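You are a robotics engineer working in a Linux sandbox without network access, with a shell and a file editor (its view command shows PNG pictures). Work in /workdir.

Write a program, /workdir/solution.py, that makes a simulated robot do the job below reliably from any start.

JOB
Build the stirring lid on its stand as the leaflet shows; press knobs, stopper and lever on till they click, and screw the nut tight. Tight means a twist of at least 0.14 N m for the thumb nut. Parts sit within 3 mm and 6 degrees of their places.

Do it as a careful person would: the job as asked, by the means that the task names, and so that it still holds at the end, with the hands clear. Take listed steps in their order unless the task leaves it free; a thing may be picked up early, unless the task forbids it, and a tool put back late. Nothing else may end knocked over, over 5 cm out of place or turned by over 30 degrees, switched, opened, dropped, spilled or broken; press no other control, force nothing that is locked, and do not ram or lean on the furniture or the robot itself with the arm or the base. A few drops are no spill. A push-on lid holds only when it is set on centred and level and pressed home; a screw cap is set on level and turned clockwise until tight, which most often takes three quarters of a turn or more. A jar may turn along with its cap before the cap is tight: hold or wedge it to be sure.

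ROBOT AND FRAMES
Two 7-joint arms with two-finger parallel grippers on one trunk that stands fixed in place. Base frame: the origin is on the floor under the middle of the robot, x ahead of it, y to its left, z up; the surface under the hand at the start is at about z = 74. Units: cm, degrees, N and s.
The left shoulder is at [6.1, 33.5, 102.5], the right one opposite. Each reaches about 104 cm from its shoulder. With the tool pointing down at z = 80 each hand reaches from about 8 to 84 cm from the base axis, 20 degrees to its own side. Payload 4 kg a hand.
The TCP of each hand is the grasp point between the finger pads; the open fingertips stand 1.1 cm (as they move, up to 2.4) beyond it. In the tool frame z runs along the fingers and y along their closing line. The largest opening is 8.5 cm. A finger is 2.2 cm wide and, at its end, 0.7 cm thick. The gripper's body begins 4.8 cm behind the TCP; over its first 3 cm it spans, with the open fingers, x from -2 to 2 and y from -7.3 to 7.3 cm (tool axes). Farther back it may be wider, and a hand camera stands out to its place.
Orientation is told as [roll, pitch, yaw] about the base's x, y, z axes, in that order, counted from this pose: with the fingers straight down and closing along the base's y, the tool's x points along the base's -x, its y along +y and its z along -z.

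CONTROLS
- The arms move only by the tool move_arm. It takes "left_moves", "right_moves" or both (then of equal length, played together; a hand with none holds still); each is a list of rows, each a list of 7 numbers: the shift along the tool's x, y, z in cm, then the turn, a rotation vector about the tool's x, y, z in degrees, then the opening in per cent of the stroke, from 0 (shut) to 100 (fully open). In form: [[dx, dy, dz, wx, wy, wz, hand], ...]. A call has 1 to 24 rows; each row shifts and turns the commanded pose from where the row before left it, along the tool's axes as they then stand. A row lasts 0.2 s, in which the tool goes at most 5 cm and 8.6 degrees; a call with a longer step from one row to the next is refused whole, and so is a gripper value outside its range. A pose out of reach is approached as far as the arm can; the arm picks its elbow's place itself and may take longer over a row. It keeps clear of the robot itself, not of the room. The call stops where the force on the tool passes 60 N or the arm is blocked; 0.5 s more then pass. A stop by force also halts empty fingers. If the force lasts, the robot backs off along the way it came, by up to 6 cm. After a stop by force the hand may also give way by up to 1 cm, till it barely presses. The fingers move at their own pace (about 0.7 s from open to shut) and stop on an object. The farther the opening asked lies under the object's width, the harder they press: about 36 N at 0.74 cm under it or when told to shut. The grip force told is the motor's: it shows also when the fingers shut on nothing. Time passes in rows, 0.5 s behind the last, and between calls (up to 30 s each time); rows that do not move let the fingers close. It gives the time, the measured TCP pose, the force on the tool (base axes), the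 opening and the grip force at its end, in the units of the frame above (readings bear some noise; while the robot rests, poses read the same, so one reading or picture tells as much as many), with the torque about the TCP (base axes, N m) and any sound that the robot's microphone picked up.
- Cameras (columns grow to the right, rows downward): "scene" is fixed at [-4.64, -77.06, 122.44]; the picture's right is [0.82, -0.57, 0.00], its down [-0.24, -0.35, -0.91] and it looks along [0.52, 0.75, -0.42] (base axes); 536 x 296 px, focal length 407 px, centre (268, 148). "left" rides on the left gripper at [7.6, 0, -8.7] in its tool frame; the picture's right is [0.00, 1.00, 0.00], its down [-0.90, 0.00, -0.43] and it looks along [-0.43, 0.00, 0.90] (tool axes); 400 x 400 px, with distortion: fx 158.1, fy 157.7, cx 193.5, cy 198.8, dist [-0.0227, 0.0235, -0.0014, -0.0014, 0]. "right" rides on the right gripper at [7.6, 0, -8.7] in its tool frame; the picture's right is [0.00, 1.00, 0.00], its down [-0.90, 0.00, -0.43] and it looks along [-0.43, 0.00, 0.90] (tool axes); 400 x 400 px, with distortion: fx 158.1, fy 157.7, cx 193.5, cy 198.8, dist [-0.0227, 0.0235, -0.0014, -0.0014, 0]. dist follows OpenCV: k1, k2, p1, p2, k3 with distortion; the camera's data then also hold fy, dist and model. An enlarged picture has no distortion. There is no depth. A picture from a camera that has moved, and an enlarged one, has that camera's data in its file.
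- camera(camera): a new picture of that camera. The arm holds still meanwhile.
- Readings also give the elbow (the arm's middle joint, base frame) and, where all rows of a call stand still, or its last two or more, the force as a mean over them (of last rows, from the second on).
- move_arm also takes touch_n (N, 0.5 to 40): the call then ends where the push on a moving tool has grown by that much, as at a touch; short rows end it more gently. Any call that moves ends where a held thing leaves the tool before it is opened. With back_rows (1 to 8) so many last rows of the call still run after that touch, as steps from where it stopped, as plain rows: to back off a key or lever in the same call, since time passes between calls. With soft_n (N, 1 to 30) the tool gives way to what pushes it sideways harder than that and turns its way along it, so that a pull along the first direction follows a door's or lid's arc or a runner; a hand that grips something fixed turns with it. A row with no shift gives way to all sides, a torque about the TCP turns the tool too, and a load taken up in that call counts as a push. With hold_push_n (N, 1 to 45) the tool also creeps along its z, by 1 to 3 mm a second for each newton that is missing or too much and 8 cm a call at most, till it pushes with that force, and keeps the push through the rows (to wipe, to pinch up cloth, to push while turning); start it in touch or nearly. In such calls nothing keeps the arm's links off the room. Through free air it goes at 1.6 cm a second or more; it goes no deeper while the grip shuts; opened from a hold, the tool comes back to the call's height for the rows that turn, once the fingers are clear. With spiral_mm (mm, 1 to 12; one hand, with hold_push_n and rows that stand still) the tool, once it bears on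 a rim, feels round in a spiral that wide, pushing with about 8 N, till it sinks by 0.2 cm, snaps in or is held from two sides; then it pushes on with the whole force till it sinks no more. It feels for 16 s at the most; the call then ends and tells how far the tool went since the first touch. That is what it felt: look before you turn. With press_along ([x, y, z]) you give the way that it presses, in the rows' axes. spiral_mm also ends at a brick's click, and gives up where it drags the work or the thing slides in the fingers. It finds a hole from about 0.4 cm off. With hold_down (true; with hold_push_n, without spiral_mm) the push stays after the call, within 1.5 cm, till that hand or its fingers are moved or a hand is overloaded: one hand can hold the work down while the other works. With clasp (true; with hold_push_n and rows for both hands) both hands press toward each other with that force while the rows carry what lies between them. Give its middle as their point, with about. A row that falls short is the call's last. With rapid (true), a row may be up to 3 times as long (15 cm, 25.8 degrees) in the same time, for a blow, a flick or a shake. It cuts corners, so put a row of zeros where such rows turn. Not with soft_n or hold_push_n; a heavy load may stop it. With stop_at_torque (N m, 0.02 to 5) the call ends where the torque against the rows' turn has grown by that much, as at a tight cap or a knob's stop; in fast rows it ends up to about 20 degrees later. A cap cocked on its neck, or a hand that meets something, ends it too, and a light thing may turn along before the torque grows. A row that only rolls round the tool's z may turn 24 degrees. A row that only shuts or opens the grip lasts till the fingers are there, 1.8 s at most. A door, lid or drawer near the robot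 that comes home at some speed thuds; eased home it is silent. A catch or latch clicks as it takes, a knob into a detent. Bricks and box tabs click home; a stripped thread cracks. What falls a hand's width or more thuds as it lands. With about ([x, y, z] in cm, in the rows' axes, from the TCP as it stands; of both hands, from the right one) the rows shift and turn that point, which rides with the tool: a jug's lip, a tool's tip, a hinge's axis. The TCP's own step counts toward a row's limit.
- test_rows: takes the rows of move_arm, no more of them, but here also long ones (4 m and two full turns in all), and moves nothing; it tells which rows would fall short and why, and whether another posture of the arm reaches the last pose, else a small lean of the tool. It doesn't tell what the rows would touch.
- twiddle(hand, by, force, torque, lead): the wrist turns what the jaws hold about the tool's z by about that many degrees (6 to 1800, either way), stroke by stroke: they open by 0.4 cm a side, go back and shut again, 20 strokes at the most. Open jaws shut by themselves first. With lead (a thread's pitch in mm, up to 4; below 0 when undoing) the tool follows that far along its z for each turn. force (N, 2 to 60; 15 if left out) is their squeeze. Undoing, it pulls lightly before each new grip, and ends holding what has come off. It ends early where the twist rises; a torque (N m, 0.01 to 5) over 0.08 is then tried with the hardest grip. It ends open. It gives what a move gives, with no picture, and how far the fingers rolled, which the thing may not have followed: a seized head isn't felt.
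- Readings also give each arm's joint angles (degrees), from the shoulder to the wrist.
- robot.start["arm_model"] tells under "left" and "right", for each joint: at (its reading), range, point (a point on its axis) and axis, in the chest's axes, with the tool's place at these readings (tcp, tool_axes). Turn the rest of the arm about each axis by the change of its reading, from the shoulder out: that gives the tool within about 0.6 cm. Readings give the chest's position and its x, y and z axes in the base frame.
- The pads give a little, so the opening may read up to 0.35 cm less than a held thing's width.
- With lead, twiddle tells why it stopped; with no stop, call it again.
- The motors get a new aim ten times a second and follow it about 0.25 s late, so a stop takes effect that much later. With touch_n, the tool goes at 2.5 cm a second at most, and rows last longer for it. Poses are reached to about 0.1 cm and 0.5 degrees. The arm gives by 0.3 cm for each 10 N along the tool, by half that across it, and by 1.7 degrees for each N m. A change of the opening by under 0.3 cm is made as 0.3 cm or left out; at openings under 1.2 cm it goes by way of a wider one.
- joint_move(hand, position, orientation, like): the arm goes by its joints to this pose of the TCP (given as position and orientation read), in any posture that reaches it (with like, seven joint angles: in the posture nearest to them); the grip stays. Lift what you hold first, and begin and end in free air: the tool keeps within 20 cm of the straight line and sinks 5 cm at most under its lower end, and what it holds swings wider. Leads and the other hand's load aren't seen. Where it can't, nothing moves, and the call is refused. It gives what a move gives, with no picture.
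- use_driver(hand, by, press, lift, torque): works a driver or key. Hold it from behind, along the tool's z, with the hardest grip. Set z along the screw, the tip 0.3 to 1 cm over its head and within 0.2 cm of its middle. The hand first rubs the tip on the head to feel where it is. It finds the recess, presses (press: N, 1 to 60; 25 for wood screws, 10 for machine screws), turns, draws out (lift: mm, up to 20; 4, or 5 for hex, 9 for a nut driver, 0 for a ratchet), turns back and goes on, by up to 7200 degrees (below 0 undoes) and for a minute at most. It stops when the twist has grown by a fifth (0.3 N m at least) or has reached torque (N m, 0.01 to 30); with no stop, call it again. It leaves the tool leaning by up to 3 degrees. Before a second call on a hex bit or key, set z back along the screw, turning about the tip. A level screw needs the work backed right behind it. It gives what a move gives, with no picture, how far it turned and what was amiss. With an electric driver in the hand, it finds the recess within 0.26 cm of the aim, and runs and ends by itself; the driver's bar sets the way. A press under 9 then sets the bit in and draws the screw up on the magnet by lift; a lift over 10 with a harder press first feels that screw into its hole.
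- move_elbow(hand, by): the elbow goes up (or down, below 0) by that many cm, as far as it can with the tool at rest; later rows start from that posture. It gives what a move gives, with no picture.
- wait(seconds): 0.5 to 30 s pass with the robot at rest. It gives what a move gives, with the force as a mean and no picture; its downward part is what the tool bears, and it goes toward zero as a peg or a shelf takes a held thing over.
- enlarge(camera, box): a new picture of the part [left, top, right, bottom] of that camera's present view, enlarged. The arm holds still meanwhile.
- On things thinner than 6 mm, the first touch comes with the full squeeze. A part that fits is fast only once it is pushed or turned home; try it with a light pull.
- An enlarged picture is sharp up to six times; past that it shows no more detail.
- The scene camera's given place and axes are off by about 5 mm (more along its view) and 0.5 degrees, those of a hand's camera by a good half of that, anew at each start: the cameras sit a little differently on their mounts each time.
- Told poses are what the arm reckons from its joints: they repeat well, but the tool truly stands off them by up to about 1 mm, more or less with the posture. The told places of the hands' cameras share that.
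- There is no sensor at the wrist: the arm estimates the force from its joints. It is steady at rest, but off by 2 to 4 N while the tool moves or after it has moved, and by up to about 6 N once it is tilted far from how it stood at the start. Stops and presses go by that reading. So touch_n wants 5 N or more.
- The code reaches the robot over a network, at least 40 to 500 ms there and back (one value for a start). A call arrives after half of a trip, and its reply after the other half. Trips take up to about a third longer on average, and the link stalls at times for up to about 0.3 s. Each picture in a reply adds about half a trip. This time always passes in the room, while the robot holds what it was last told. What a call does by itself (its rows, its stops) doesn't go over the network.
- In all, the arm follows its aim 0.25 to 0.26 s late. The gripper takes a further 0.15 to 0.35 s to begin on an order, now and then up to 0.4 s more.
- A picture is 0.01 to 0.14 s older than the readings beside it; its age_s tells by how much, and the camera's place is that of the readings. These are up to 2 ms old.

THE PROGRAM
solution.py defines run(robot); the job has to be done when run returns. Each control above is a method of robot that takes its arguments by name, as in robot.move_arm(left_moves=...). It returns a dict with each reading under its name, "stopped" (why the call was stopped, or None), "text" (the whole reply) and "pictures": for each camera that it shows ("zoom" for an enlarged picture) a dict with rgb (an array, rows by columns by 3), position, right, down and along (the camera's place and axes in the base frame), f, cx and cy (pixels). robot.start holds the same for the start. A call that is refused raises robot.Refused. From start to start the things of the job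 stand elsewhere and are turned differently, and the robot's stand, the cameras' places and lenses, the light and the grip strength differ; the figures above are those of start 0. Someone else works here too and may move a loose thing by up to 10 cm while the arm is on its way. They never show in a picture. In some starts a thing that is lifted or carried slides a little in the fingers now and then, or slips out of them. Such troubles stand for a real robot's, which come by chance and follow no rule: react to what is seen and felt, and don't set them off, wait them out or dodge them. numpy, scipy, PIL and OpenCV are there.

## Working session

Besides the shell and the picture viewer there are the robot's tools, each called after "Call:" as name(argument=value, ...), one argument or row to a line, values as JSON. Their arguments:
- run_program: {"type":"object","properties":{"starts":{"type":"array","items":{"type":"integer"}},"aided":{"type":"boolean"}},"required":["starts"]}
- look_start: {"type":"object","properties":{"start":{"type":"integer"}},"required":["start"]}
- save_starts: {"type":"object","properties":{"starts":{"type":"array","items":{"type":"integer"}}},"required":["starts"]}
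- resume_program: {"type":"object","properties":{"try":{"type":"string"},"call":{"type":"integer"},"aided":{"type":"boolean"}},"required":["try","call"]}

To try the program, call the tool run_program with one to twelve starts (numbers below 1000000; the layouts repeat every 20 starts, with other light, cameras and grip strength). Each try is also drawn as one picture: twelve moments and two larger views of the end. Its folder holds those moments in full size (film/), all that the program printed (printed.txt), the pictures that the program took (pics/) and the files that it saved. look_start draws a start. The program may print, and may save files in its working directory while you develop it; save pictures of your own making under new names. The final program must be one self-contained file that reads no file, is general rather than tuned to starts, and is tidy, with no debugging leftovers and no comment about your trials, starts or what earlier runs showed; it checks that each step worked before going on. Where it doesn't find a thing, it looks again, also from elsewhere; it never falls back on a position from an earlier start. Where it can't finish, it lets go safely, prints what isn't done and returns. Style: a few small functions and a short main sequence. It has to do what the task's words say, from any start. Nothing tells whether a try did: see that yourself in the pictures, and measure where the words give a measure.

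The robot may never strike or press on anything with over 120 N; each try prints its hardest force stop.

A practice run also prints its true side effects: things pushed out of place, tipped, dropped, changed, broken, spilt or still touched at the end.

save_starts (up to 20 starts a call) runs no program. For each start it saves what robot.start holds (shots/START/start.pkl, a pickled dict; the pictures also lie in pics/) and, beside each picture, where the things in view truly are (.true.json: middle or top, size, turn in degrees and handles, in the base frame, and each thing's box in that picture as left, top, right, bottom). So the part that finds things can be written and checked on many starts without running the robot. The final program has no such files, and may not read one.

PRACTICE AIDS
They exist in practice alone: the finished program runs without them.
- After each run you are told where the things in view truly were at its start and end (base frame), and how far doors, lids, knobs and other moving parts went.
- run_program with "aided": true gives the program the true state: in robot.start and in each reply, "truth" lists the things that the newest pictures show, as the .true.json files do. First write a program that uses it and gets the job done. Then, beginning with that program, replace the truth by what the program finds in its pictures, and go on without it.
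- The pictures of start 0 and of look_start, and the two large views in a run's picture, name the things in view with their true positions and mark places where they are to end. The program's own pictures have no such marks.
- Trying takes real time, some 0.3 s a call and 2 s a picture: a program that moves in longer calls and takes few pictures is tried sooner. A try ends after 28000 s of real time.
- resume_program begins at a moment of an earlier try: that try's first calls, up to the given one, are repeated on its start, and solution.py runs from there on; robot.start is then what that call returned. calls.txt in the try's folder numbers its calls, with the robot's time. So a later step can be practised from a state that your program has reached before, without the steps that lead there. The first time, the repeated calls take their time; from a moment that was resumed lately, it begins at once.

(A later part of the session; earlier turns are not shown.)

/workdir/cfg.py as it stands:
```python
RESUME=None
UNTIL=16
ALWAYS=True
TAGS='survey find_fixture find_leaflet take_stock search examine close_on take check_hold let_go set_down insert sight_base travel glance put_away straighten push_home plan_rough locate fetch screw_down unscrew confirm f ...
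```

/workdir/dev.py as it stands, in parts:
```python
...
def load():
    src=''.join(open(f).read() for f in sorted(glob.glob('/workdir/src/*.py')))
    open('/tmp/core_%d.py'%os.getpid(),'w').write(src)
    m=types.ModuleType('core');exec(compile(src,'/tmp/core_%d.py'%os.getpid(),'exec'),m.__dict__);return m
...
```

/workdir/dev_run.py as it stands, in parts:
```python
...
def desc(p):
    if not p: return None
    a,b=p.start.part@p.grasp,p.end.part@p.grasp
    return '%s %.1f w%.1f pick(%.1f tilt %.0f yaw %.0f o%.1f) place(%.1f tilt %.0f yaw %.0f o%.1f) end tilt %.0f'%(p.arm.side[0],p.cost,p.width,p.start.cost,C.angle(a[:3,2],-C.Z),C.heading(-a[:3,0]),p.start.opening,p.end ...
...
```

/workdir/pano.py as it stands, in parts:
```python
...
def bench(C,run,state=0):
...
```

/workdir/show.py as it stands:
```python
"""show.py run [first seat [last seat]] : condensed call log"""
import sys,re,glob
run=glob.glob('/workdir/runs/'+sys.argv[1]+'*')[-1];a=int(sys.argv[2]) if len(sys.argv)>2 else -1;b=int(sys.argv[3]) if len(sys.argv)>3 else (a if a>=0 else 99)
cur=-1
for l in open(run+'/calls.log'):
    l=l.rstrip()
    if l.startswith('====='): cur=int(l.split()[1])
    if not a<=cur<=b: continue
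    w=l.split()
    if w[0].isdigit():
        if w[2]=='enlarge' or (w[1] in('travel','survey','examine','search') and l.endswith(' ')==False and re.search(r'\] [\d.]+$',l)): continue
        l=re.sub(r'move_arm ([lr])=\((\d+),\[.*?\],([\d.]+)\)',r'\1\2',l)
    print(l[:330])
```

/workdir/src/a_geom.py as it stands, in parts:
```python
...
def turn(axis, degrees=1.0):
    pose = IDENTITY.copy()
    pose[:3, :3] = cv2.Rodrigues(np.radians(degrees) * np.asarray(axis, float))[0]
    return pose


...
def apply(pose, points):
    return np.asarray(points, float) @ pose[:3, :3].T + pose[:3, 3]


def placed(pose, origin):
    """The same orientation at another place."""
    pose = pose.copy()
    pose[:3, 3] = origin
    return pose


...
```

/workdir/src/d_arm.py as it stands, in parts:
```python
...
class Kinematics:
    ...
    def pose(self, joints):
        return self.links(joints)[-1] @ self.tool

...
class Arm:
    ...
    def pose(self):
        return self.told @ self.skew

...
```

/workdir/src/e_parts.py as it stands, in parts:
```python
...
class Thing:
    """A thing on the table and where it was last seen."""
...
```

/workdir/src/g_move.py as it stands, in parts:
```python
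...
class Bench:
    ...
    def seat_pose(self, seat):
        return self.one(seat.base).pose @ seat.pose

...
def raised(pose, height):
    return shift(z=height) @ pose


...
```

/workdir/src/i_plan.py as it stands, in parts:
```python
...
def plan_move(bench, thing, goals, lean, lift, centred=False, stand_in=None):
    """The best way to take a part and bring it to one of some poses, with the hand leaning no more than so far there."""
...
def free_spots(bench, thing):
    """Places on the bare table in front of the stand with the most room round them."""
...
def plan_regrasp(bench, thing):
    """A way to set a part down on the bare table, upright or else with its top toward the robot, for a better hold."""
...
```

```bash
cd /workdir && cat > t11.py <<'E'
import dev,pano,numpy as np,time
C=dev.load();np.set_printoptions(precision=2,suppress=True)
import dev_run
for run in ('021_start14','021_start16'):
    b,V=pano.bench(C,run,9)
    t=b.one(C.LEVER);print(run,t.middle,t.pose[:3,:3])
    t0=time.time()
    p=C.plan_move(b,t,[b.seat_pose(C.SEATS[9])],22,3.7);print('direct',dev_run.desc(p),time.time()-t0)
    p=C.plan_regrasp(b,t);print('regrasp',dev_run.desc(p),time.time()-t0)
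    if p:
        print(p.grasp,p.end.part)
        t.pose=p.end.part@C.turn(C.Y,10.3);t.pose=C.raised(t.pose,b.table-C.apply(t.pose,t.shape.corners)[:,2].min())
        p=C.plan_move(b,t,[b.seat_pose(C.SEATS[9])],22,3.7);print('then',dev_run.desc(p),time.time()-t0)
E
python3 t11.py; python3 show.py 021_start14 9 9 | head -60
```

```text
021_start14 [ 47.16 -18.89  76.14] [[-1.   0.   0.1]
 [ 0.1 -0.   1. ]
 [ 0.   1.   0. ]]
direct None 0.10283803939819336
regrasp l 7.9 w6.6 pick(0.9 tilt 30 yaw -96 o7.8) place(4.0 tilt 61 yaw -133 o7.8) end tilt 10 1.2582447528839111
[[-0.   -1.   -0.    2.5 ]
 [-0.5   0.   -0.87  1.36]
 [ 0.87  0.   -0.5   2.93]
 [ 0.    0.    0.    1.  ]] [[-0.49 -0.87 -0.09 30.75]
 [ 0.85 -0.5   0.15  6.74]
 [-0.17  0.    0.98 74.19]
 [ 0.    0.    0.    1.  ]]
then r 3.1 w1.6 pick(0.4 tilt 20 yaw -60 o2.8) place(1.0 tilt 0 yaw 89 o2.8) end tilt 0 3.7079927921295166
021_start16 [ 48.2  -18.    76.06] [[ 0.84 -0.   -0.54]
 [-0.54  0.   -0.84]
 [ 0.    1.    0.  ]]
direct None 0.03708648681640625
regrasp r 8.8 w6.6 pick(1.0 tilt 30 yaw 58 o7.8) place(4.7 tilt 61 yaw -163 o7.8) end tilt 10 1.1571135520935059
[[-0.   -1.   -0.    2.5 ]
 [-0.5   0.   -0.87  1.36]
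 [ 0.87  0.   -0.5   2.93]
 [ 0.    0.    0.    1.  ]] [[ 0.   -1.    0.   29.42]
 [ 0.98  0.    0.17  6.27]
 [-0.17  0.    0.98 74.11]
 [ 0.    0.    0.    1.  ]]
then None 3.61310076713562
===== 9 lever
   recognise lever 0.80 [ 47.23 -18.86  76.16] t90.2 y174.0 ERR [0.03 0.04 0.06] true t90 y174
   plan_move r 2.1 w6.6 pick(0.5 tilt 3 yaw -96 o7.8) place(0.1 tilt 0 yaw 15 o7.8) end tilt 90
1032 close_on r1 -> [52.66,-31.4,85.06] [0.1,-0.1,-15.1] [-1.0,0.9,-1.1] 7.8
   refit lever 0.90 [ 47.25 -18.89  76.16] t90.2 y173.9 moved [ 0.02 -0.03 -0.  ] ERR [0.05 0.01 0.06] true t90 y174
1036 close_on r2 -> [47.32,-18.59,79.92] [-2.7,0.3,-96.4] [-0.8,2.4,0.6] 7.8
1037 close_on r12 touch_n=6.0 -> [47.32,-18.53,77.35] [-3.0,-0.2,-95.9] [-0.8,1.3,1.4] 7.8
   lower -0.05
1038 close_on r1 -> [47.31,-18.56,77.48] [-2.5,-0.3,-96.0] [-1.7,1.6,2.5] 6.6
1039 take r5 -> [47.3,-18.54,80.91] [-2.5,-0.3,-96.0] [-0.4,1.5,-1.5] 6.6
   fit stay 0.86
   refit lever 0.90 [ 47.21 -18.85  79.57] t90.4 y174.0 moved [-0.01  0.03 -0.02] ERR [ 0.01 -0.05  0.07] true t90 y174
   fit stay 0.92
   refit lever 0.92 [29.46  9.08 77.95] t90.0 y-74.8 moved [0.02 0.01 0.02] ERR [ 0.06 -0.02  0.05] true t89 y-75
1045 set_down r2 -> [29.05,8.99,77.03] [-0.4,0.1,15.2] [-0.9,2.3,0.9] 6.6
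1046 set_down r9 touch_n=6.0 -> [29.11,9.08,76.3] [0.0,0.4,15.2] [-1.6,1.4,4.0] 6.6
   lower 0.17
1047 let_go r1 -> [29.16,9.01,76.13] [0.3,0.1,15.2] [-1.7,2.1,0.5] 7.8
1048 let_go r5 -> [29.15,9.04,80.13] [0.3,0.0,15.2] [-0.5,2.0,-0.6] 7.8
   recognise lever 0.81 [29.47  9.3  74.78] t90.0 y-74.7 ERR [ 0.07  0.1  -0.12] true t90 y-75
   plan_move r 2.2 w6.6 pick(0.5 tilt 3 yaw 15 o7.8) place(0.1 tilt 0 yaw 15 o7.8) end tilt 90
1062 close_on r1 -> [38.05,-45.97,112.05] [-0.2,-0.2,-80.1] [0.1,0.6,-0.5] 7.8
   refit lever 0.90 [29.53  9.24 74.78] t90.0 y-74.8 moved [ 0.06 -0.05  0.  ] ERR [ 0.13  0.04 -0.12] true t90 y-75
1072 close_on r2 -> [29.25,9.29,78.58] [-2.3,-0.3,15.1] [-0.5,1.4,0.5] 7.8
1073 close_on r11 touch_n=6.0 -> [29.22,9.14,76.09] [-2.7,0.1,15.1] [-1.0,0.9,1.4] 7.8
   lower -0.04
1074 close_on r1 -> [29.23,9.15,76.13] [-2.7,0.1,15.1] [-1.0,1.0,1.3] 6.6
1075 take r5 -> [29.22,9.16,79.62] [-2.7,0.1,15.1] [-0.7,0.7,-1.6] 6.6
   fit stay 0.77
   refit lever 0.85 [29.55  9.28 78.31] t90.0 y-74.9 moved [0.02 0.1  0.03] ERR [ 0.15  0.08 -0.09] true t90 y-75
   fit stay 0.82
   refit lever 0.83 [29.43  9.14 77.88] t89.8 y-74.9 moved [ 0.01 -0.01  0.01] ERR [ 0.13  0.04 -0.12] true t90 y-75
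1079 set_down r2 -> [29.08,8.91,76.92] [0.2,0.1,15.1] [-0.7,0.3,-0.2] 6.6
1080 set_down r8 touch_n=6.0 -> [29.05,8.87,76.14] [0.2,0.1,15.1] [0.2,1.0,1.4] 6.6
   lower 0.05
1081 let_go r1 -> [29.05,8.88,76.15] [0.2,0.1,14.6] [0.2,1.1,1.3] 7.88
1082 let_go r6 -> [29.07,8.87,80.16] [0.2,0.1,14.6] [-0.3,1.9,-1.1] 7.88
   recognise lever 0.82 [29.28  9.09 74.78] t90.0 y-75.3 ERR [-0.02  0.09 -0.12] true t90 y-75
   plan_move r 2.3 w6.6 pick(0.5 tilt 3 yaw 15 o7.8) place(0.1 tilt 0 yaw 15 o7.8) end tilt 90
1096 close_on r1 -> [38.03,-45.95,111.97] [0.0,0.1,-80.0] [-1.1,1.4,-0.5] 7.88
   refit lever 0.90 [29.36  9.05 74.78] t90.0 y-75.4 moved [ 0.07 -0.04  0.  ] ERR [ 0.06  0.05 -0.12] true t90 y-75
1105 close_on r2 -> [28.95,9.03,78.57] [-2.7,-0.2,14.6] [0.1,0.8,1.1] 7.88
1106 close_on r11 touch_n=6.0 -> [29.1,9.06,76.22] [-2.3,0.1,14.6] [-0.3,0.4,1.3] 7.88
   lower 0.10
1107 close_on r1 -> [29.1,9.08,76.26] [-2.3,0.1,14.6] [-0.3,0.3,1.3] 6.6
1108 take r5 -> [29.17,9.04,79.71] [-2.3,0.1,14.6] [-1.3,0.3,-1.2] 6.6
   fit stay 0.75
   refit lever 0.81 [29.4   9.13 78.23] t89.9 y-75.4 moved [-0.01  0.08  0.  ] ERR [ 0.1   0.03 -0.17] true t90 y-76
   fit stay 0.81
   refit lever 0.84 [29.41  9.1  78.04] t90.3 y-75.5 moved [ 0.03 -0.    0.02] ERR [ 0.11  0.1  -0.06] true t90 y-76
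1112 set_down r2 -> [29.17,8.87,77.02] [0.0,0.2,15.2] [-1.4,1.0,0.5] 6.6
1113 set_down r8 touch_n=6.0 -> [29.17,8.98,76.32] [-0.1,0.2,15.2] [-1.1,1.1,2.2] 6.6
   lower 0.06
1114 let_go r1 -> [29.16,8.98,76.31] [-0.1,0.2,15.2] [-1.2,0.9,0.7] 7.8
1115 let_go r6 -> [29.12,8.96,80.28] [0.0,0.2,15.2] [-1.6,2.1,-1.7] 7.8
   recognise lever 0.82 [29.31  9.11 74.79] t90.0 y-74.8 ERR [ 0.01  0.11 -0.11] true t90 y-75
   plan_move r 2.2 w6.6 pick(0.5 tilt 3 yaw 15 o7.8) place(0.1 tilt 0 yaw 15 o7.8) end tilt 90
1129 close_on r1 -> [38.13,-45.93,112.03] [0.0,0.0,-79.9] [-0.1,1.8,0.3] 7.8
   refit lever 0.89 [29.38  9.06 74.79] t90.0 y-74.9 moved [ 0.06 -0.04  0.  ] ERR [ 0.08  0.06 -0.11] true t90 y-75
1138 close_on r2 -> [29.02,9.07,78.58] [-2.6,0.0,15.3] [-1.3,0.8,1.3] 7.8Traceback (most recent call last):
  File "/workdir/show.py", line 13, in <module>
    print(l[:330])
    ~~~~~^^^^^^^^^
BrokenPipeError: [Errno 32] Broken pipe
```

```bash
cd /workdir && cat > t11.py <<'E'
import dev,pano,numpy as np,time
C=dev.load();np.set_printoptions(precision=2,suppress=True)
import dev_run
for run in ('021_start14','021_start16'):
    b,V=pano.bench(C,run,9)
    t=b.one(C.LEVER);print(run,t.middle,b.one(C.STAND).pose[:3,3],C.free_spots(b,t))
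    for spot in C.free_spots(b,t):
      for yaw in range(0,360,30):
        pose=C.turn(C.Z,yaw)@C.LEVER.rests[1]
        pose=C.placed(pose, spot - C.apply(pose, t.shape.middle) * [1, 1, 0] - C.apply(pose, t.shape.corners)[:, 2].min() * C.Z)
        t0=time.time()
        p=C.plan_move(b,t,[b.seat_pose(C.SEATS[9])],22,3.7,stand_in=C.Thing(C.LEVER,pose));print(yaw,dev_run.desc(p),'%.1f'%(time.time()-t0))
      break
E
python3 t11.py
```

```text
021_start14 [ 47.16 -18.89  76.14] [42.9   9.09 74.05] [[29.4   9.09 74.05]
 [29.4  13.09 74.05]
 [29.4   5.09 74.05]]
0 r 1.1 w1.6 pick(0.3 tilt 20 yaw -0 o2.8) place(0.3 tilt 0 yaw -91 o2.8) end tilt 0 0.6
30 r 1.7 w1.6 pick(0.3 tilt 20 yaw 30 o2.8) place(0.8 tilt 0 yaw -91 o2.2) end tilt 0 0.8
60 r 2.4 w1.6 pick(0.2 tilt 5 yaw 60 o2.8) place(1.6 tilt 15 yaw -91 o2.8) end tilt 0 1.7
90 None 2.8
120 r 3.9 w1.6 pick(0.9 tilt 35 yaw -60 o2.8) place(2.2 tilt 15 yaw 89 o2.8) end tilt 0 2.6
150 r 1.9 w1.6 pick(1.1 tilt 20 yaw 150 o2.8) place(0.3 tilt 0 yaw -91 o2.8) end tilt 0 0.5
180 l 1.5 w1.6 pick(0.9 tilt 20 yaw -0 o2.8) place(0.2 tilt 0 yaw 89 o2.8) end tilt 0 0.5
210 l 1.1 w1.6 pick(0.4 tilt 20 yaw 30 o2.8) place(0.2 tilt 0 yaw 89 o2.8) end tilt 0 0.4
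240 l 3.0 w1.6 pick(0.7 tilt 35 yaw 60 o2.8) place(1.5 tilt 15 yaw 89 o2.8) end tilt 0 2.2
270 None 2.7
300 l 2.3 w1.6 pick(0.3 tilt 5 yaw 120 o2.8) place(1.5 tilt 15 yaw 89 o2.8) end tilt 0 1.6
330 r 1.7 w1.6 pick(0.3 tilt 20 yaw -30 o2.8) place(0.8 tilt 0 yaw -91 o2.2) end tilt 0 0.8
021_start16 [ 48.2  -18.    76.06] [42.92  8.99 73.97] [[29.42  8.99 73.97]
 [29.42 12.99 73.97]
 [29.42  4.99 73.97]]
0 r 1.1 w1.6 pick(0.3 tilt 20 yaw -0 o2.8) place(0.3 tilt 0 yaw -89 o2.8) end tilt 0 0.4
30 r 2.0 w1.6 pick(0.3 tilt 20 yaw 30 o2.8) place(1.4 tilt 0 yaw -89 o2.8) end tilt 0 1.0
60 r 2.4 w1.6 pick(0.2 tilt 5 yaw 60 o2.8) place(1.6 tilt 15 yaw -89 o2.8) end tilt 0 1.1
90 None 1.8
120 r 3.9 w1.6 pick(0.9 tilt 35 yaw -60 o2.8) place(2.2 tilt 15 yaw 91 o2.8) end tilt 0 1.7
150 r 1.9 w1.6 pick(1.1 tilt 20 yaw 150 o2.8) place(0.3 tilt 0 yaw -89 o2.8) end tilt 0 0.5
180 l 1.5 w1.6 pick(0.8 tilt 20 yaw -0 o2.8) place(0.2 tilt 0 yaw 91 o2.8) end tilt 0 0.5
210 l 1.1 w1.6 pick(0.4 tilt 20 yaw 30 o2.8) place(0.2 tilt 0 yaw 91 o2.8) end tilt 0 0.5
240 l 3.0 w1.6 pick(0.7 tilt 35 yaw 60 o2.8) place(1.5 tilt 15 yaw 91 o2.8) end tilt 0 1.7
270 None 2.3
300 l 2.3 w1.6 pick(0.3 tilt 5 yaw 120 o2.8) place(1.5 tilt 15 yaw 91 o2.8) end tilt 0 1.1
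330 r 2.0 w1.6 pick(0.3 tilt 20 yaw -30 o2.8) place(1.4 tilt 0 yaw -89 o2.8) end tilt 0 1.0
```

```bash
cd /workdir && cat > t11.py <<'E'
import dev,pano,numpy as np,time
C=dev.load();np.set_printoptions(precision=2,suppress=True)
import dev_run
for run in ('021_start14','021_start16'):
    b,V=pano.bench(C,run,9)
    t=b.one(C.LEVER);print(run,t.middle,b.one(C.STAND).pose[:3,3],C.free_spots(b,t))
    for spot in C.free_spots(b,t):
      for yaw in range(0,360,30):
        pose=C.turn(C.Z,yaw)@C.LEVER.stands[0]
        pose=C.placed(pose, spot - C.apply(pose, t.shape.middle) * [1, 1, 0] - C.apply(pose, t.shape.corners)[:, 2].min() * C.Z)
        t0=time.time()
        p=C.plan_move(b,t,[pose],68,3.);print(spot,yaw,dev_run.desc(p),'%.1f'%(time.time()-t0)) if p else 0
E
python3 t11.py
```

```text
021_start14 [ 47.16 -18.89  76.14] [42.9   9.09 74.05] [[29.4   9.09 74.05]
 [29.4  13.09 74.05]
 [29.4   5.09 74.05]]
[29.4   9.09 74.05] 90 r 8.4 w6.6 pick(0.6 tilt 30 yaw -96 o7.8) place(4.7 tilt 61 yaw -163 o7.8) end tilt 10 0.9
[29.4   9.09 74.05] 120 l 7.9 w6.6 pick(0.9 tilt 30 yaw -96 o7.8) place(4.0 tilt 61 yaw -133 o7.8) end tilt 10 0.9
[29.4   9.09 74.05] 150 l 8.3 w6.6 pick(0.9 tilt 30 yaw -96 o7.8) place(4.3 tilt 61 yaw -103 o7.8) end tilt 10 0.9
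[29.4   9.09 74.05] 180 l 8.5 w6.6 pick(0.9 tilt 30 yaw -96 o7.8) place(4.5 tilt 61 yaw -73 o7.8) end tilt 10 1.0
[29.4  13.09 74.05] 90 r 8.4 w6.6 pick(0.6 tilt 30 yaw -96 o7.8) place(4.7 tilt 61 yaw -163 o7.8) end tilt 10 0.9
[29.4  13.09 74.05] 120 l 7.9 w6.6 pick(0.9 tilt 30 yaw -96 o7.8) place(3.9 tilt 61 yaw -133 o7.8) end tilt 10 0.9
[29.4  13.09 74.05] 150 l 8.0 w6.6 pick(0.9 tilt 30 yaw -96 o7.8) place(4.1 tilt 61 yaw -103 o7.8) end tilt 10 0.9
[29.4   5.09 74.05] 90 l 8.3 w6.6 pick(0.9 tilt 30 yaw -96 o7.8) place(4.4 tilt 61 yaw -163 o7.8) end tilt 10 0.9
[29.4   5.09 74.05] 120 l 8.2 w6.6 pick(0.9 tilt 30 yaw -96 o7.8) place(4.3 tilt 61 yaw -133 o7.8) end tilt 10 0.9
[29.4   5.09 74.05] 150 l 8.6 w6.6 pick(0.9 tilt 30 yaw -96 o7.8) place(4.6 tilt 61 yaw -103 o7.8) end tilt 10 0.9
[29.4   5.09 74.05] 180 l 9.2 w6.6 pick(0.9 tilt 30 yaw -96 o7.8) place(4.7 tilt 61 yaw -73 o7.8) end tilt 10 0.9
021_start16 [ 48.2  -18.    76.06] [42.92  8.99 73.97] [[29.42  8.99 73.97]
 [29.42 12.99 73.97]
 [29.42  4.99 73.97]]
[29.42  8.99 73.97] 60 r 9.2 w6.6 pick(3.7 tilt 60 yaw -122 o7.8) place(2.2 tilt 31 yaw -24 o7.8) end tilt 10 1.1
[29.42  8.99 73.97] 90 r 8.8 w6.6 pick(1.0 tilt 30 yaw 58 o7.8) place(4.7 tilt 61 yaw -163 o7.8) end tilt 10 1.1
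[29.42  8.99 73.97] 120 r 9.0 w6.6 pick(1.0 tilt 30 yaw 58 o7.8) place(4.9 tilt 61 yaw -133 o7.8) end tilt 10 1.1
[29.42  8.99 73.97] 150 r 9.5 w6.6 pick(3.7 tilt 60 yaw -122 o7.8) place(2.5 tilt 31 yaw 66 o7.8) end tilt 10 1.0
[29.42  8.99 73.97] 180 r 9.7 w6.6 pick(3.7 tilt 60 yaw -122 o7.8) place(2.7 tilt 31 yaw 96 o7.8) end tilt 10 1.1
[29.42 12.99 73.97] 90 r 8.8 w6.6 pick(1.0 tilt 30 yaw 58 o7.8) place(4.7 tilt 61 yaw -163 o7.8) end tilt 10 1.5
[29.42 12.99 73.97] 120 r 9.2 w6.6 pick(1.0 tilt 30 yaw 58 o7.8) place(5.1 tilt 61 yaw -133 o7.8) end tilt 10 2.0
[29.42 12.99 73.97] 150 r 9.4 w6.6 pick(3.7 tilt 60 yaw -122 o7.8) place(2.3 tilt 31 yaw 66 o7.8) end tilt 10 1.0
[29.42 12.99 73.97] 180 r 9.6 w6.6 pick(3.7 tilt 60 yaw -122 o7.8) place(2.5 tilt 31 yaw 96 o7.8) end tilt 10 1.1
[29.42  4.99 73.97] 30 r 9.2 w6.6 pick(3.7 tilt 60 yaw -122 o7.8) place(2.2 tilt 31 yaw -54 o7.8) end tilt 10 1.0
[29.42  4.99 73.97] 60 r 9.2 w6.6 pick(3.7 tilt 60 yaw -122 o7.8) place(2.2 tilt 31 yaw -24 o7.8) end tilt 10 1.0
[29.42  4.99 73.97] 90 r 9.0 w6.6 pick(1.0 tilt 30 yaw 58 o7.8) place(4.9 tilt 61 yaw -163 o7.8) end tilt 10 1.0
[29.42  4.99 73.97] 120 r 9.0 w6.6 pick(1.0 tilt 30 yaw 58 o7.8) place(4.9 tilt 61 yaw -133 o7.8) end tilt 10 1.0
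[29.42  4.99 73.97] 150 r 9.9 w6.6 pick(3.7 tilt 60 yaw -122 o7.8) place(2.8 tilt 31 yaw 66 o7.8) end tilt 10 1.0
[29.42  4.99 73.97] 180 r 10.0 w6.6 pick(3.7 tilt 60 yaw -122 o7.8) place(2.9 tilt 31 yaw 96 o7.8) end tilt 10 1.0
[29.42  4.99 73.97] 210 r 9.5 w6.6 pick(3.7 tilt 60 yaw -122 o7.8) place(2.4 tilt 31 yaw 126 o7.8) end tilt 10 1.0
```

```bash
cd /workdir && grep -h -B3 "TROUBLE" runs/02[01]*/calls.log | grep -A1 -E "left the tool" | cut -c1-260 | head -40; grep -c SLIDE runs/02[01]*/calls.log; grep -h "left the tool" runs/*/calls.log | cut -c1-250; cat stats.py | head -30
```

```text
522 take move_arm l=(5,[-1.76,-0.01,-3.03,0.0,0.0,0.0],0.0) -> [57.63,-29.34,77.3] [0.0,-30.0,-49.3] [0.4,0.1,1.2] 0.0 stopped in row 1 (left hand): the held thing left the tool; the commanded pose is now the measured one
   TROUBLE check_hold the stopper slipped out of the fingers
--
783 take move_arm r=(5,[2.03,-0.74,-2.75,0.0,0.0,0.0],18.8) -> [31.63,-2.64,77.7] [-15.0,35.5,72.1] [3.2,2.8,-2.9] 1.71 stopped in row 1 (right hand): the held thing left the tool; the commanded pose is now the measured one
   TROUBLE take the seal slipped out of the fingers
--
149 take move_arm l=(5,[0.04,0.01,-3.5,0.0,0.0,0.0],0.0) -> [35.36,26.42,82.47] [0.1,0.6,115.0] [1.0,1.5,-0.2] 0.0 stopped in row 5 (left hand): the held thing left the tool; the commanded pose is now the measured one
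   TROUBLE take the lid slipped out of the fingers
runs/020_start1/calls.log:1
runs/020_start2/calls.log:2
runs/020_start3/calls.log:0
runs/020_start4/calls.log:3
runs/020_start5/calls.log:14
runs/020_start6/calls.log:0
runs/020_start8/calls.log:6
runs/020_start9/calls.log:4
runs/021_start10/calls.log:3
runs/021_start12/calls.log:3
runs/021_start13/calls.log:2
runs/021_start14/calls.log:2
runs/021_start15/calls.log:8
runs/021_start16/calls.log:5
runs/021_start17/calls.log:1
runs/021_start18/calls.log:108
runs/021_start19/calls.log:3
runs/021_start7/calls.log:2
731 push_home move_arm l=(5,[0.11,-0.1,-3.21,-0.06,0.05,-0.1],8.2) -> [52.99,14.24,87.43] [0.1,0.0,-90.3] [0.4,-2.1,1.2] 1.22 stopped in row 2 (left hand): the held thing left the tool; the commanded pose is now the measured one
522 take move_arm l=(5,[-1.76,-0.01,-3.03,0.0,0.0,0.0],0.0) -> [57.63,-29.34,77.3] [0.0,-30.0,-49.3] [0.4,0.1,1.2] 0.0 stopped in row 1 (left hand): the held thing left the tool; the commanded pose is now the measured one
877 take move_arm r=(5,[0.01,-0.02,-3.5,0.0,0.0,0.0],18.8) -> [26.95,-4.23,78.48] [-0.3,0.2,-28.9] [1.5,-1.6,-1.1] 1.8 stopped in row 3 (right hand): the held thing left the tool; the commanded pose is now the measured one
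783 take move_arm r=(5,[2.03,-0.74,-2.75,0.0,0.0,0.0],18.8) -> [31.63,-2.64,77.7] [-15.0,35.5,72.1] [3.2,2.8,-2.9] 1.71 stopped in row 1 (right hand): the held thing left the tool; the commanded pose is now the measured one
856 travel move_arm r=(4,[-0.08,11.96,-0.02,-0.3,-0.01,-0.09],18.8) -> [35.54,2.24,97.26] [0.0,0.0,-0.1] [0.3,0.6,-3.5] 1.57 stopped in row 4 (right hand): the held thing left the tool; the commanded pose is now the measured one heard: thud
149 take move_arm l=(5,[0.04,0.01,-3.5,0.0,0.0,0.0],0.0) -> [35.36,26.42,82.47] [0.1,0.6,115.0] [1.0,1.5,-0.2] 0.0 stopped in row 5 (left hand): the held thing left the tool; the commanded pose is now the measured one
"""stats.py runglob : shares and errors of fits by kind and situation"""
import sys,glob,re,collections,numpy as np
S=collections.defaultdict(list)
for g in sys.argv[1].split(','):
  for f in glob.glob('runs/'+g+'*/calls.log'):
    tag=prev=''
    for l in open(f):
        w=l.split()
        if w[0].isdigit():
            tag=w[1];n=w[0]
            if w[2]!='enlarge': prev=tag
            if tag in('take','insert','set_down','close_on'): stage=tag
            continue
        m=re.match(r'\s+(fit|recognise) ([a-z ]+) (-?[\d.]+) .*?(moved \[(.*?)\])? ERR \[(.*?)\]',l)
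        if not m: continue
        sit={'glance':'after' if prev in('let_go','push_home') else 'before','check_hold':'lift' if prev=='take' else 'hand','sight_base':'base','examine':'exam'}.get(tag)
        if sit: S[m[2],sit].append((float(m[3]),np.linalg.norm(np.array(m[6].split(),float)),np.linalg.norm(np.array((m[5] or '0').split(),float)),f[5:-10]+':'+n))
for k in sorted({k for k,_ in S}):
    o=[]
    for sit in('exam','before','lift','hand','after'):
        v=S[k,sit]
        if v: a=np.array([x[:3] for x in v]);o.append('%s s%.2f/%.2f e%.2f/%.2f m%.2f'%(sit,a[:,0].min(),np.median(a[:,0]),np.median(a[:,1]),a[:,1].max(),a[:,2].max()))
    print(k.ljust(12),*o,sep=' | ')
if len(sys.argv)>2:
    for (k,sit),v in sorted(S.items()):
        b=['%s s%.2f e%.2f m%.2f'%(x[3][4:].replace('start',''),*x[:3]) for x in v if x[1]>float(sys.argv[2]) and sit in('exam','before','after')]
        if b: print(k,sit,*b[:6],sep=' | ')
```

```bash
cd /workdir && grep "SLIDE\|TROUBLE" runs/02[01]*/calls.log | cut -c1-200 | sed 's/runs\///; s/\/calls.log//' | head -70
```

```text
020_start1:   SLIDE thumb nut tool [-0.17 -0.01  0.25] world [-0.16  0.02 -0.25] tilt -1 true t1 y-38 w3.53
020_start2:   SLIDE knob tool [ 0.02 -0.04  0.01] world [0.02 0.04 0.01] tilt 6 true t4 y69 w1.47
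020_start2:   TROUBLE insert the long spring does not go down on its seat
020_start2:   SLIDE thumb nut tool [-0.12 -0.06  0.18] world [ 0.07  0.12 -0.18] tilt -1 true t0 y-60 w3.65
020_start3:   TROUBLE push_home the stopper does not click
020_start3:   TROUBLE locate the stopper cannot be made out
020_start3:   TROUBLE locate the stopper cannot be made out
020_start4:   SLIDE knob tool [ 0.03 -0.21  0.02] world [ 0.18 -0.1  -0.04] tilt -0 true t0 y-154 w1.48
020_start4:   TROUBLE check_hold the stopper slipped out of the fingers
020_start4:   SLIDE thumb nut tool [ 0.16 -0.13  0.05] world [ 0.13 -0.16 -0.05] tilt -0 true t0 y-9 w3.55
020_start4:   SLIDE thumb nut tool [-0.01  0.06  0.3 ] world [-0.05  0.01 -0.3 ] tilt 0 true t0 y-8 w3.55
020_start5:   TROUBLE close_on the fingers met something beside the lid
020_start5:   TROUBLE close_on the fingers met something beside the lid
020_start5:   SLIDE lid tool [-0.21  0.   -0.08] world [-0.09 -0.16  0.13] tilt -0 true t0 y-91 w2.12
020_start5:   SLIDE knob tool [0.09 0.02 0.05] world [0.04 0.08 0.06] tilt 7 true t4 y-89 w1.48
020_start5:   TROUBLE travel the hand does not get to a pose
020_start5:   SLIDE knob tool [-0.09 -0.18  0.04] world [-0.11 -0.17  0.01] tilt 1 true t1 y131 w1.48
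020_start5:   SLIDE knob tool [ 0.18 -0.12  0.03] world [-0.21 -0.07 -0.03] tilt -0 true t0 y-111 w1.48
020_start5:   SLIDE stopper tool [ 0.12  0.15 -0.06] world [-0.04 -0.15  0.13] tilt -1 true t0 y139 w1.25
020_start5:   SLIDE seal tool [ 0.   -0.07  8.07] world [-0.03 -0.05 -8.07] tilt -0 true t0 y49 w1.48
020_start5:   SLIDE seal tool [ 6.39 -9.51  3.84] world [-8.82 -7.34 -3.79] tilt 0 true t0 y49 w1.48
020_start5:   SLIDE seal tool [ 9.48 -3.85  4.77] world [-9.53 -3.74 -4.76] tilt -0 true t0 y49 w1.48
020_start5:   SLIDE seal tool [ 0.02  0.09 -1.4 ] world [-0.02  0.09  1.4 ] tilt 0 true t0 y49 w1.48
020_start5:   SLIDE seal tool [ 0.1  -0.23 -2.11] world [-0.12 -0.23  2.11] tilt 0 true t0 y49 w1.48
020_start5:   SLIDE seal tool [-0.08  0.01 -1.18] world [0.07 0.02 1.18] tilt -0 true t0 y49 w1.48
020_start5:   SLIDE seal tool [-0.03  0.06 -3.6 ] world [0.03 0.08 3.6 ] tilt 0 true t0 y49 w1.48
020_start5:   SLIDE seal tool [-0.01 -0.02 -0.58] world [ 0.01 -0.02  0.58] tilt 0 true t0 y49 w1.48
020_start5:   SLIDE thumb nut tool [-0.03  0.01  0.24] world [-0.01  0.03 -0.24] tilt -1 true t0 y93 w3.57
020_start5:   TROUBLE close_on the drive bar was not gripped as planned
020_start6:   TROUBLE search the seal is not to be seen
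020_start6:   TROUBLE search the seal is not to be seen
020_start6:   TROUBLE search the seal is not to be seen
020_start8:   SLIDE knob tool [-0.01  0.08  0.01] world [ 0.01  0.06 -0.06] tilt 39 true t109 y-71 w1.40
020_start8:   SLIDE knob tool [-0.04 -0.01  0.01] world [ 0.03 -0.02  0.01] tilt 65 true t141 y-62 w1.36
020_start8:   SLIDE knob tool [ 0.02  0.04 -0.01] world [ 0.    0.04 -0.01] tilt 72 true t177 y-53 w1.36
020_start8:   SLIDE knob tool [-0.2   0.16 -0.04] world [ 0.2  -0.1   0.14] tilt 0 true t1 y48 w1.47
020_start8:   SLIDE knob tool [ 0.2  -0.03 -0.06] world [ 0.07 -0.08  0.19] tilt 2 true t2 y86 w1.47
020_start8:   SLIDE knob tool [ 0.17 -0.09 -0.04] world [ 0.13 -0.03  0.15] tilt 1 true t1 y86 w1.47
020_start9:   SLIDE knob tool [ 0.16  0.17 -0.03] world [-0.21 -0.04 -0.1 ] tilt 3 true t3 y43 w1.54
020_start9:   TROUBLE close_on the seal was not gripped as planned
020_start9:   TROUBLE close_on the seal was not gripped as planned
020_start9:   SLIDE link frame tool [ 0.03 -0.05 -0.02] world [0.03 0.05 0.02] tilt 4 true t2 y179 w4.19
020_start9:   SLIDE link frame tool [-0.05  0.02 -0.03] world [-0.02  0.05  0.03] tilt -4 true t0 y90 w4.19
020_start9:   SLIDE thumb nut tool [-0.02 -0.14 -0.01] world [0.14 0.02 0.01] tilt 4 true t2 y-108 w2.40
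021_start10:   SLIDE lid tool [0.07 0.22 0.08] world [-0.23  0.05 -0.08] tilt 3 true t3 y-97 w2.04
021_start10:   SLIDE lid tool [ 0.07  0.06 -0.27] world [-0.09 -0.03  0.27] tilt -0 true t3 y-97 w2.04
021_start10:   TROUBLE confirm the lid is not seen on its seat
021_start10:   SLIDE long spring tool [-0.   -0.05 -0.26] world [ 0.01 -0.04  0.26] tilt -1 true t0 y52 w1.36
021_start12:   TROUBLE travel the hand does not get to a pose
021_start12:   SLIDE knob tool [-0.1  -0.16 -0.08] world [0.17 0.   0.12] tilt -0 true t0 y-96 w1.48
021_start12:   TROUBLE travel the hand does not get to a pose
021_start12:   SLIDE knob tool [-0.18  0.08  0.02] world [ 0.18 -0.06  0.08] tilt -0 true t0 y102 w1.48
021_start12:   TROUBLE take the seal slipped out of the fingers
021_start12:   SLIDE seal tool [-0.02 -0.02 -0.08] world [-0.06 -0.06  0.03] tilt -7 true t8 y82 w1.68
021_start13:   SLIDE seal tool [-0.03  0.    0.07] world [ 0.05  0.05 -0.04] tilt -26 true t34 y-54 w1.72
021_start13:   SLIDE seal tool [ 0.06  0.04 -0.09] world [-0.07 -0.01  0.09] tilt -66 true t2 y-44 w1.72
021_start14:   TROUBLE close_on the lid is not where it was
021_start14:   TROUBLE travel the hand does not get to a pose
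021_start14:   TROUBLE travel the hand does not get to a pose
021_start14:   SLIDE knob tool [-0.   -0.04  0.06] world [-0.02  0.06 -0.03] tilt 4 true t2 y49 w1.48
021_start14:   TROUBLE travel the hand does not get to a pose
021_start14:   TROUBLE travel the hand does not get to a pose
021_start14:   SLIDE knob tool [ 0.13  0.   -0.01] world [-0.08  0.09 -0.06] tilt 5 true t3 y14 w1.48
021_start14:   TROUBLE fetch the lever does not stay upright
021_start14:   TROUBLE fetch the lever does not stay upright
021_start14:   TROUBLE fetch the lever does not stay upright
021_start14:   TROUBLE fetch the lever does not stay upright
021_start14:   TROUBLE fetch the lever does not stay upright
021_start14:   TROUBLE fetch the lever does not stay upright
021_start15:   SLIDE stopper tool [ 0.01  0.03 -0.04] world [ 0.02 -0.01  0.05] tilt 4 true t79 y114 w1.27
```

```bash
cd /workdir && for r in 020_start5 020_start6 021_start12 021_start13; do echo "== $r"; python3 show.py $r 10 10 | grep -v "fit stay" | cut -c1-200 | head -32; done 2>/dev/null
```

```text
== 020_start5
===== 10 seal
   recognise seal 0.93 [27.07 -4.25 74.47] t0.0 y1.0 ERR [0.17 0.05 0.07] true t0 y52
   plan_move r 1.2 w1.9 pick(0.3 tilt 0 yaw -29 o3.1) place(0.2 tilt 0 yaw -1 o3.1) end tilt 180
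870 close_on r1 -> [32.95,-15.56,81.16] [-0.1,0.3,-15.4] [1.1,-0.7,1.0] 3.13
   fit seal 0.97 [26.99 -4.23 74.47] t180.0 y157.8 moved [-0.08  0.02 -0.  ] ERR [0.09 0.07 0.07] true t0 y52
874 close_on r2 -> [26.94,-4.24,79.21] [0.0,-0.1,-29.4] [2.6,-1.0,1.7] 3.13
875 close_on r12 touch_n=6.0 -> [27.0,-4.23,76.71] [-0.4,0.2,-28.9] [2.2,-1.0,0.6] 3.13
   lower 0.01
876 close_on r1 -> [26.99,-4.22,76.73] [-0.3,0.2,-28.9] [2.2,-1.1,0.5] 1.59
877 take r5 -> [26.95,-4.23,78.48] [-0.3,0.2,-28.9] [1.5,-1.6,-1.1] 1.8 stopped in row 3 (right hand): the held thing left the tool; the commanded pose is now the measured one
   fit seal 0.19 [27.05 -4.31 76.31] t179.9 y151.4 moved [ 0.1  -0.08  0.09] ERR [ 0.05 -0.01  1.91] true t0 y49
   SLIDE seal tool [ 0.   -0.07  8.07] world [-0.03 -0.05 -8.07] tilt -0 true t0 y49 w1.48
   SLIDE seal tool [ 6.39 -9.51  3.84] world [-8.82 -7.34 -3.79] tilt 0 true t0 y49 w1.48
   SLIDE seal tool [ 9.48 -3.85  4.77] world [-9.53 -3.74 -4.76] tilt -0 true t0 y49 w1.48
   SLIDE seal tool [ 0.02  0.09 -1.4 ] world [-0.02  0.09  1.4 ] tilt 0 true t0 y49 w1.48
   fit lid 0.90 [43.03  6.38 82.95] t0.0 y-90.7 moved [0.09 0.08 0.  ] ERR [0.13 0.08 0.05] true t0 y-91
   fit seal 0.00 [42.99  8.88 91.49] t179.9 y179.4 moved [0. 0. 0.] ERR [15.99 13.18 17.09] true t0 y49
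885 insert r2 -> [43.03,9.0,91.78] [-0.2,-0.3,-1.3] [0.8,-0.8,1.6] 1.48
   SLIDE seal tool [ 0.1  -0.23 -2.11] world [-0.12 -0.23  2.11] tilt 0 true t0 y49 w1.48
   fit lid 0.93 [43.01  6.4  82.95] t0.0 y-90.7 moved [-0.02  0.02  0.  ] ERR [0.11 0.1  0.05] true t0 y-91
   fit seal 0.00 [43.05  9.   89.52] t179.6 y179.0 moved [ 0. -0.  0.] ERR [16.05 13.3  15.12] true t0 y49
888 insert r2 -> [43.09,9.07,91.55] [0.1,0.2,-0.8] [0.7,-1.0,1.9] 1.48
889 insert r9 touch_n=6.0 -> [43.05,9.1,90.42] [-0.6,0.0,-1.3] [2.5,-1.2,2.5] 1.48
   SLIDE seal tool [-0.08  0.01 -1.18] world [0.07 0.02 1.18] tilt -0 true t0 y49 w1.48
   lower 0.01
890 insert r24 touch_n=6.0 -> [43.02,9.02,86.82] [-0.6,0.0,-1.3] [2.9,-0.3,2.1] 1.48
   SLIDE seal tool [-0.03  0.06 -3.6 ] world [0.03 0.08 3.6 ] tilt 0 true t0 y49 w1.48
891 insert r5 touch_n=6.0 -> [43.01,9.04,86.24] [-0.6,0.0,-1.3] [1.6,-0.2,1.5] 1.48
   SLIDE seal tool [-0.01 -0.02 -0.58] world [ 0.01 -0.02  0.58] tilt 0 true t0 y49 w1.48
   lower -0.07
892 let_go r1 -> [43.02,9.05,86.26] [-0.6,0.0,-1.3] [1.8,-0.2,1.3] 3.07
893 let_go r5 -> [43.02,9.1,90.23] [-0.6,0.0,-1.3] [2.3,-2.3,-0.7] 3.07
== 020_start6
===== 10 seal
   recognise seal 0.14 [ 52.64 -32.    75.4 ] t56.9 y-91.9 ERR [-0.56  0.5   1.  ] true t0 y171
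   recognise seal 0.20 [ 53.13 -32.5   74.38] t0.0 y7.2 ERR [-0.07 -0.   -0.02] true t0 y171
   recognise seal 0.09 [ 52.08 -31.51  75.88] t52.0 y-79.3 ERR [-1.12  0.99  1.48] true t0 y171
   recognise seal 0.27 [ 53.15 -32.47  74.38] t0.0 y1.7 ERR [-0.05  0.03 -0.02] true t0 y171
   recognise seal 0.27 [ 53.15 -32.46  74.38] t0.0 y2.4 ERR [-0.05  0.04 -0.02] true t0 y171
   recognise seal 0.05 [ 51.17 -29.07  77.81] t40.3 y-104.7 ERR [-2.03  3.43  3.41] true t0 y171
   recognise seal 0.09 [ 53.01 -32.33  74.75] t47.7 y-105.9 ERR [-0.19  0.17  0.35] true t0 y171
   TROUBLE search the seal is not to be seen
   recognise seal 0.15 [ 52.74 -32.04  75.16] t55.4 y-87.9 ERR [-0.46  0.46  0.76] true t0 y171
   recognise seal 0.16 [ 53.12 -32.52  74.38] t0.0 y-7.4 ERR [-0.08 -0.02 -0.02] true t0 y171
   recognise seal 0.13 [ 52.49 -31.88  75.46] t49.5 y-97.3 ERR [-0.71  0.62  1.06] true t0 y171
   recognise seal 0.18 [ 53.15 -32.48  74.38] t0.0 y-0.1 ERR [-0.05  0.02 -0.02] true t0 y171
   recognise seal 0.27 [ 53.2  -32.47  74.38] t0.0 y8.9 ERR [-0.    0.03 -0.02] true t0 y171
   recognise seal 0.07 [ 51.53 -29.75  77.23] t39.5 y-106.2 ERR [-1.67  2.75  2.83] true t0 y171
   recognise seal 0.08 [ 53.   -32.22  74.8 ] t51.3 y-108.6 ERR [-0.2   0.28  0.4 ] true t0 y171
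   TROUBLE search the seal is not to be seen
   recognise seal 0.14 [ 52.86 -32.22  74.89] t54.0 y-92.5 ERR [-0.34  0.28  0.49] true t0 y171
   recognise seal 0.21 [ 53.11 -32.48  74.38] t0.0 y13.2 ERR [-0.09  0.02 -0.02] true t0 y171
   recognise seal 0.07 [ 52.13 -31.57  75.8 ] t51.2 y-79.0 ERR [-1.07  0.93  1.4 ] true t0 y171
   recognise seal 0.14 [ 53.13 -32.47  74.38] t0.0 y-1.0 ERR [-0.07  0.03 -0.02] true t0 y171
   recognise seal 0.27 [ 53.15 -32.47  74.38] t0.0 y7.7 ERR [-0.05  0.03 -0.02] true t0 y171
   recognise seal 0.04 [ 52.58 -31.98  75.53] t35.7 y-105.6 ERR [-0.62  0.52  1.13] true t0 y171
   recognise seal 0.08 [ 53.   -32.34  74.66] t51.0 y-105.4 ERR [-0.2   0.16  0.26] true t0 y171
   TROUBLE search the seal is not to be seen
cpu 139
== 021_start12
===== 10 seal
   recognise seal 0.80 [31.95 -3.74 74.88] t52.3 y83.5 ERR [-0.05  0.06 -0.02] true t52 y-166
   plan_move r 7.1 w1.9 pick(4.0 tilt 38 yaw 72 o3.1) place(1.5 tilt 15 yaw 14 o3.1) end tilt 180
774 close_on r1 -> [37.74,-14.89,81.65] [0.0,0.0,-14.7] [0.4,0.7,-1.6] 3.13
   refit seal 0.93 [31.93 -3.7  74.88] t127.7 y-113.4 moved [-0.01  0.03 -0.  ] ERR [-0.07  0.1  -0.02] true t52 y-166
780 close_on r2 -> [31.65,-2.49,79.62] [-14.6,35.5,72.4] [4.0,1.2,-3.4] 3.13
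781 close_on r12 touch_n=6.0 -> [31.61,-2.59,77.02] [-14.6,35.5,72.4] [1.6,2.5,-0.1] 3.13
   lower -0.04
782 close_on r1 -> [31.64,-2.58,77.05] [-15.0,35.5,72.1] [3.5,2.5,0.1] 1.45
783 take r5 -> [31.63,-2.64,77.7] [-15.0,35.5,72.1] [3.2,2.8,-2.9] 1.71 stopped in row 1 (right hand): the held thing left the tool; the commanded pose is now the measured one
   TROUBLE take the seal slipped out of the fingers
   recognise seal 0.00 [54.78 -5.6  71.29] t0.0 y0.0 ERR [ 13.58  17.4  -21.41] true t15 y126
   recognise seal 0.00 [55.19 -8.32 74.02] t0.0 y0.0 ERR [ 13.99  14.68 -18.68] true t15 y126
   recognise seal 0.00 [56.58 -5.35 72.02] t0.0 y0.0 ERR [ 15.38  17.65 -20.68] true t15 y126
   recognise seal 0.00 [ 49.19 -21.86  79.53] t0.0 y0.0 ERR [  7.99   1.14 -13.17] true t15 y126
   recognise seal 0.00 [ 52.46 -24.22  77.46] t0.0 y0.0 ERR [ 11.26  -1.22 -15.24] true t15 y126
   recognise seal 0.00 [ 51.63 -21.65  78.9 ] t0.0 y0.0 ERR [ 10.43   1.35 -13.8 ] true t15 y126
   recognise seal 0.00 [ 47.36 -20.15  74.89] t0.0 y0.0 ERR [  6.16   2.85 -17.81] true t15 y126
   recognise seal 0.00 [31.67 -4.92 73.96] t0.0 y0.0 ERR [-6.73 10.28 -5.14] true t15 y111
   recognise seal 0.00 [31.68 -4.95 73.98] t0.0 y0.0 ERR [ -6.42  41.65 -35.32] true t15 y46
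856 travel r4 -> [35.54,2.24,97.26] [0.0,0.0,-0.1] [0.3,0.6,-3.5] 1.57 stopped in row 4 (right hand): the held thing left the tool; the commanded pose is now the measured one heard: thud
   recognise seal 0.19 [34.25  4.58 73.08] t89.4 y77.2 ERR [ 0.25  0.18 -1.82] true t90 y-88
   recognise seal 0.00 [ 48.12 -11.18  78.5 ] t0.0 y0.0 ERR [ 14.12 -15.58   3.6 ] true t90 y-88
   recognise seal 0.00 [46.92 -8.46 80.35] t0.0 y0.0 ERR [ 12.92 -12.86   5.45] true t90 y-88
   recognise seal 0.94 [33.93  4.42 74.94] t90.0 y1.7 ERR [-0.07  0.02  0.04] true t90 y-88
   recognise seal 0.97 [34.05  4.49 74.94] t90.0 y3.2 ERR [0.05 0.09 0.04] true t90 y-88
   plan_move l 4.0 w1.9 pick(0.2 tilt 15 yaw 2 o3.1) place(3.0 tilt 60 yaw -120 o3.1) end tilt 15
890 close_on l1 -> [38.62,-2.62,84.31] [0.0,0.1,29.4] [0.1,1.7,-1.6] 2.99
   refit seal 0.94 [34.02  4.47 74.94] t90.0 y-178.1 moved [-0.03 -0.03 -0.  ] ERR [0.02 0.07 0.04] true t90 y-88
894 close_on l2 -> [32.73,4.46,79.25] [0.1,-14.9,1.5] [1.2,-0.3,-2.0] 2.99
895 close_on l11 touch_n=6.0 -> [32.81,4.48,76.81] [0.1,-14.9,1.5] [0.6,-0.1,-2.4] 2.99
   lower -0.00
== 021_start13
===== 10 seal
   recognise seal 0.82 [37.07 -7.07 74.93] t46.7 y180.0 ERR [-0.03  0.03 -0.07] true t47 y-91
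   plan_move l 2.6 w1.9 pick(1.5 tilt 47 yaw 0 o3.1) place(0.2 tilt 0 yaw 46 o3.1) end tilt 180
657 close_on l1 -> [38.02,46.11,112.03] [0.0,-0.1,100.0] [0.2,-0.2,0.5] 3.0
   refit seal 0.80 [37.27 -7.08 74.93] t133.3 y-0.3 moved [ 0.2  -0.01 -0.  ] ERR [ 0.17  0.02 -0.07] true t47 y-91
666 close_on l2 -> [35.95,-7.08,79.33] [-0.2,-46.8,0.1] [0.6,-1.8,-3.4] 3.0
667 close_on l12 touch_n=6.0 -> [35.97,-7.09,76.74] [-0.2,-46.8,0.0] [0.4,-2.3,-2.1] 3.0
   lower -0.05
668 close_on l1 -> [35.96,-7.09,76.75] [-0.2,-46.8,0.5] [0.0,-1.6,-2.1] 1.72
669 take l5 -> [35.97,-7.06,80.3] [-0.2,-46.7,0.5] [-0.8,-3.2,-3.9] 1.72
   refit seal 0.76 [37.29 -7.01 78.51] t133.4 y0.4 moved [0.01 0.05 0.03] ERR [0.19 0.09 0.01] true t47 y-91
   SLIDE seal tool [-0.03  0.    0.07] world [ 0.05  0.05 -0.04] tilt -26 true t34 y-54 w1.72
   SLIDE seal tool [ 0.06  0.04 -0.09] world [-0.07 -0.01  0.09] tilt -66 true t2 y-44 w1.72
   fit lid 0.80 [52.87 11.37 82.84] t0.0 y-88.5 moved [-0.03  0.   -0.  ] ERR [ 0.07  0.07 -0.06] true t0 y-89
   refit seal 0.77 [52.78 14.01 91.29] t179.9 y46.3 moved [-0.04  0.01 -0.01] ERR [-0.02  0.11 -0.11] true t1 y-44
677 insert l2 -> [53.04,14.27,91.66] [0.1,-0.1,46.4] [1.1,-0.4,0.9] 1.72
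   fit lid 0.78 [52.88 11.34 82.84] t0.0 y-88.4 moved [ 0.01 -0.03  0.  ] ERR [ 0.08  0.04 -0.06] true t0 y-89
   refit seal 0.78 [52.71 14.01 89.46] t179.9 y46.3 moved [-0.02 -0.01 -0.02] ERR [ 0.01  0.11 -0.14] true t1 y-44
680 insert l2 -> [53.13,14.23,91.33] [0.1,-0.2,46.9] [0.8,0.0,1.8] 1.72
681 insert l9 touch_n=6.0 -> [53.13,14.24,90.22] [0.1,-0.1,46.9] [0.3,-0.2,0.8] 1.88
   lower -0.01
682 insert l24 touch_n=6.0 -> [53.14,14.21,86.54] [0.1,-0.1,46.9] [0.9,-0.7,0.7] 1.88
683 insert l5 touch_n=6.0 -> [53.19,14.21,86.11] [0.1,-0.2,46.9] [1.1,-0.6,3.3] 1.88
   lower -0.02
684 let_go l1 -> [53.13,14.22,85.97] [0.0,0.2,46.6] [-0.1,-1.0,0.5] 3.16
685 let_go l5 -> [53.11,14.25,90.06] [-0.1,0.1,46.6] [0.4,0.0,0.3] 3.16
   fit lid 0.69 [52.94 11.32 82.84] t0.0 y-88.5 moved [ 0.06 -0.02 -0.  ] ERR [ 0.04  0.02 -0.06] true t0 y-89
   refit seal 0.97 [52.88 13.91 83.94] t0.0 y-82.3 moved [ 0.01 -0.06 -0.  ] ERR [ 0.08  0.01 -0.06] true t0 y-44
   fit seal 0.93 [52.88 13.9  83.85] t0.2 y-88.8 moved [ 0.01 -0.07 -0.09] ERR [ 0.08 -0.   -0.15] true t0 y-44
STATE 11 call 695 cpu 146
```

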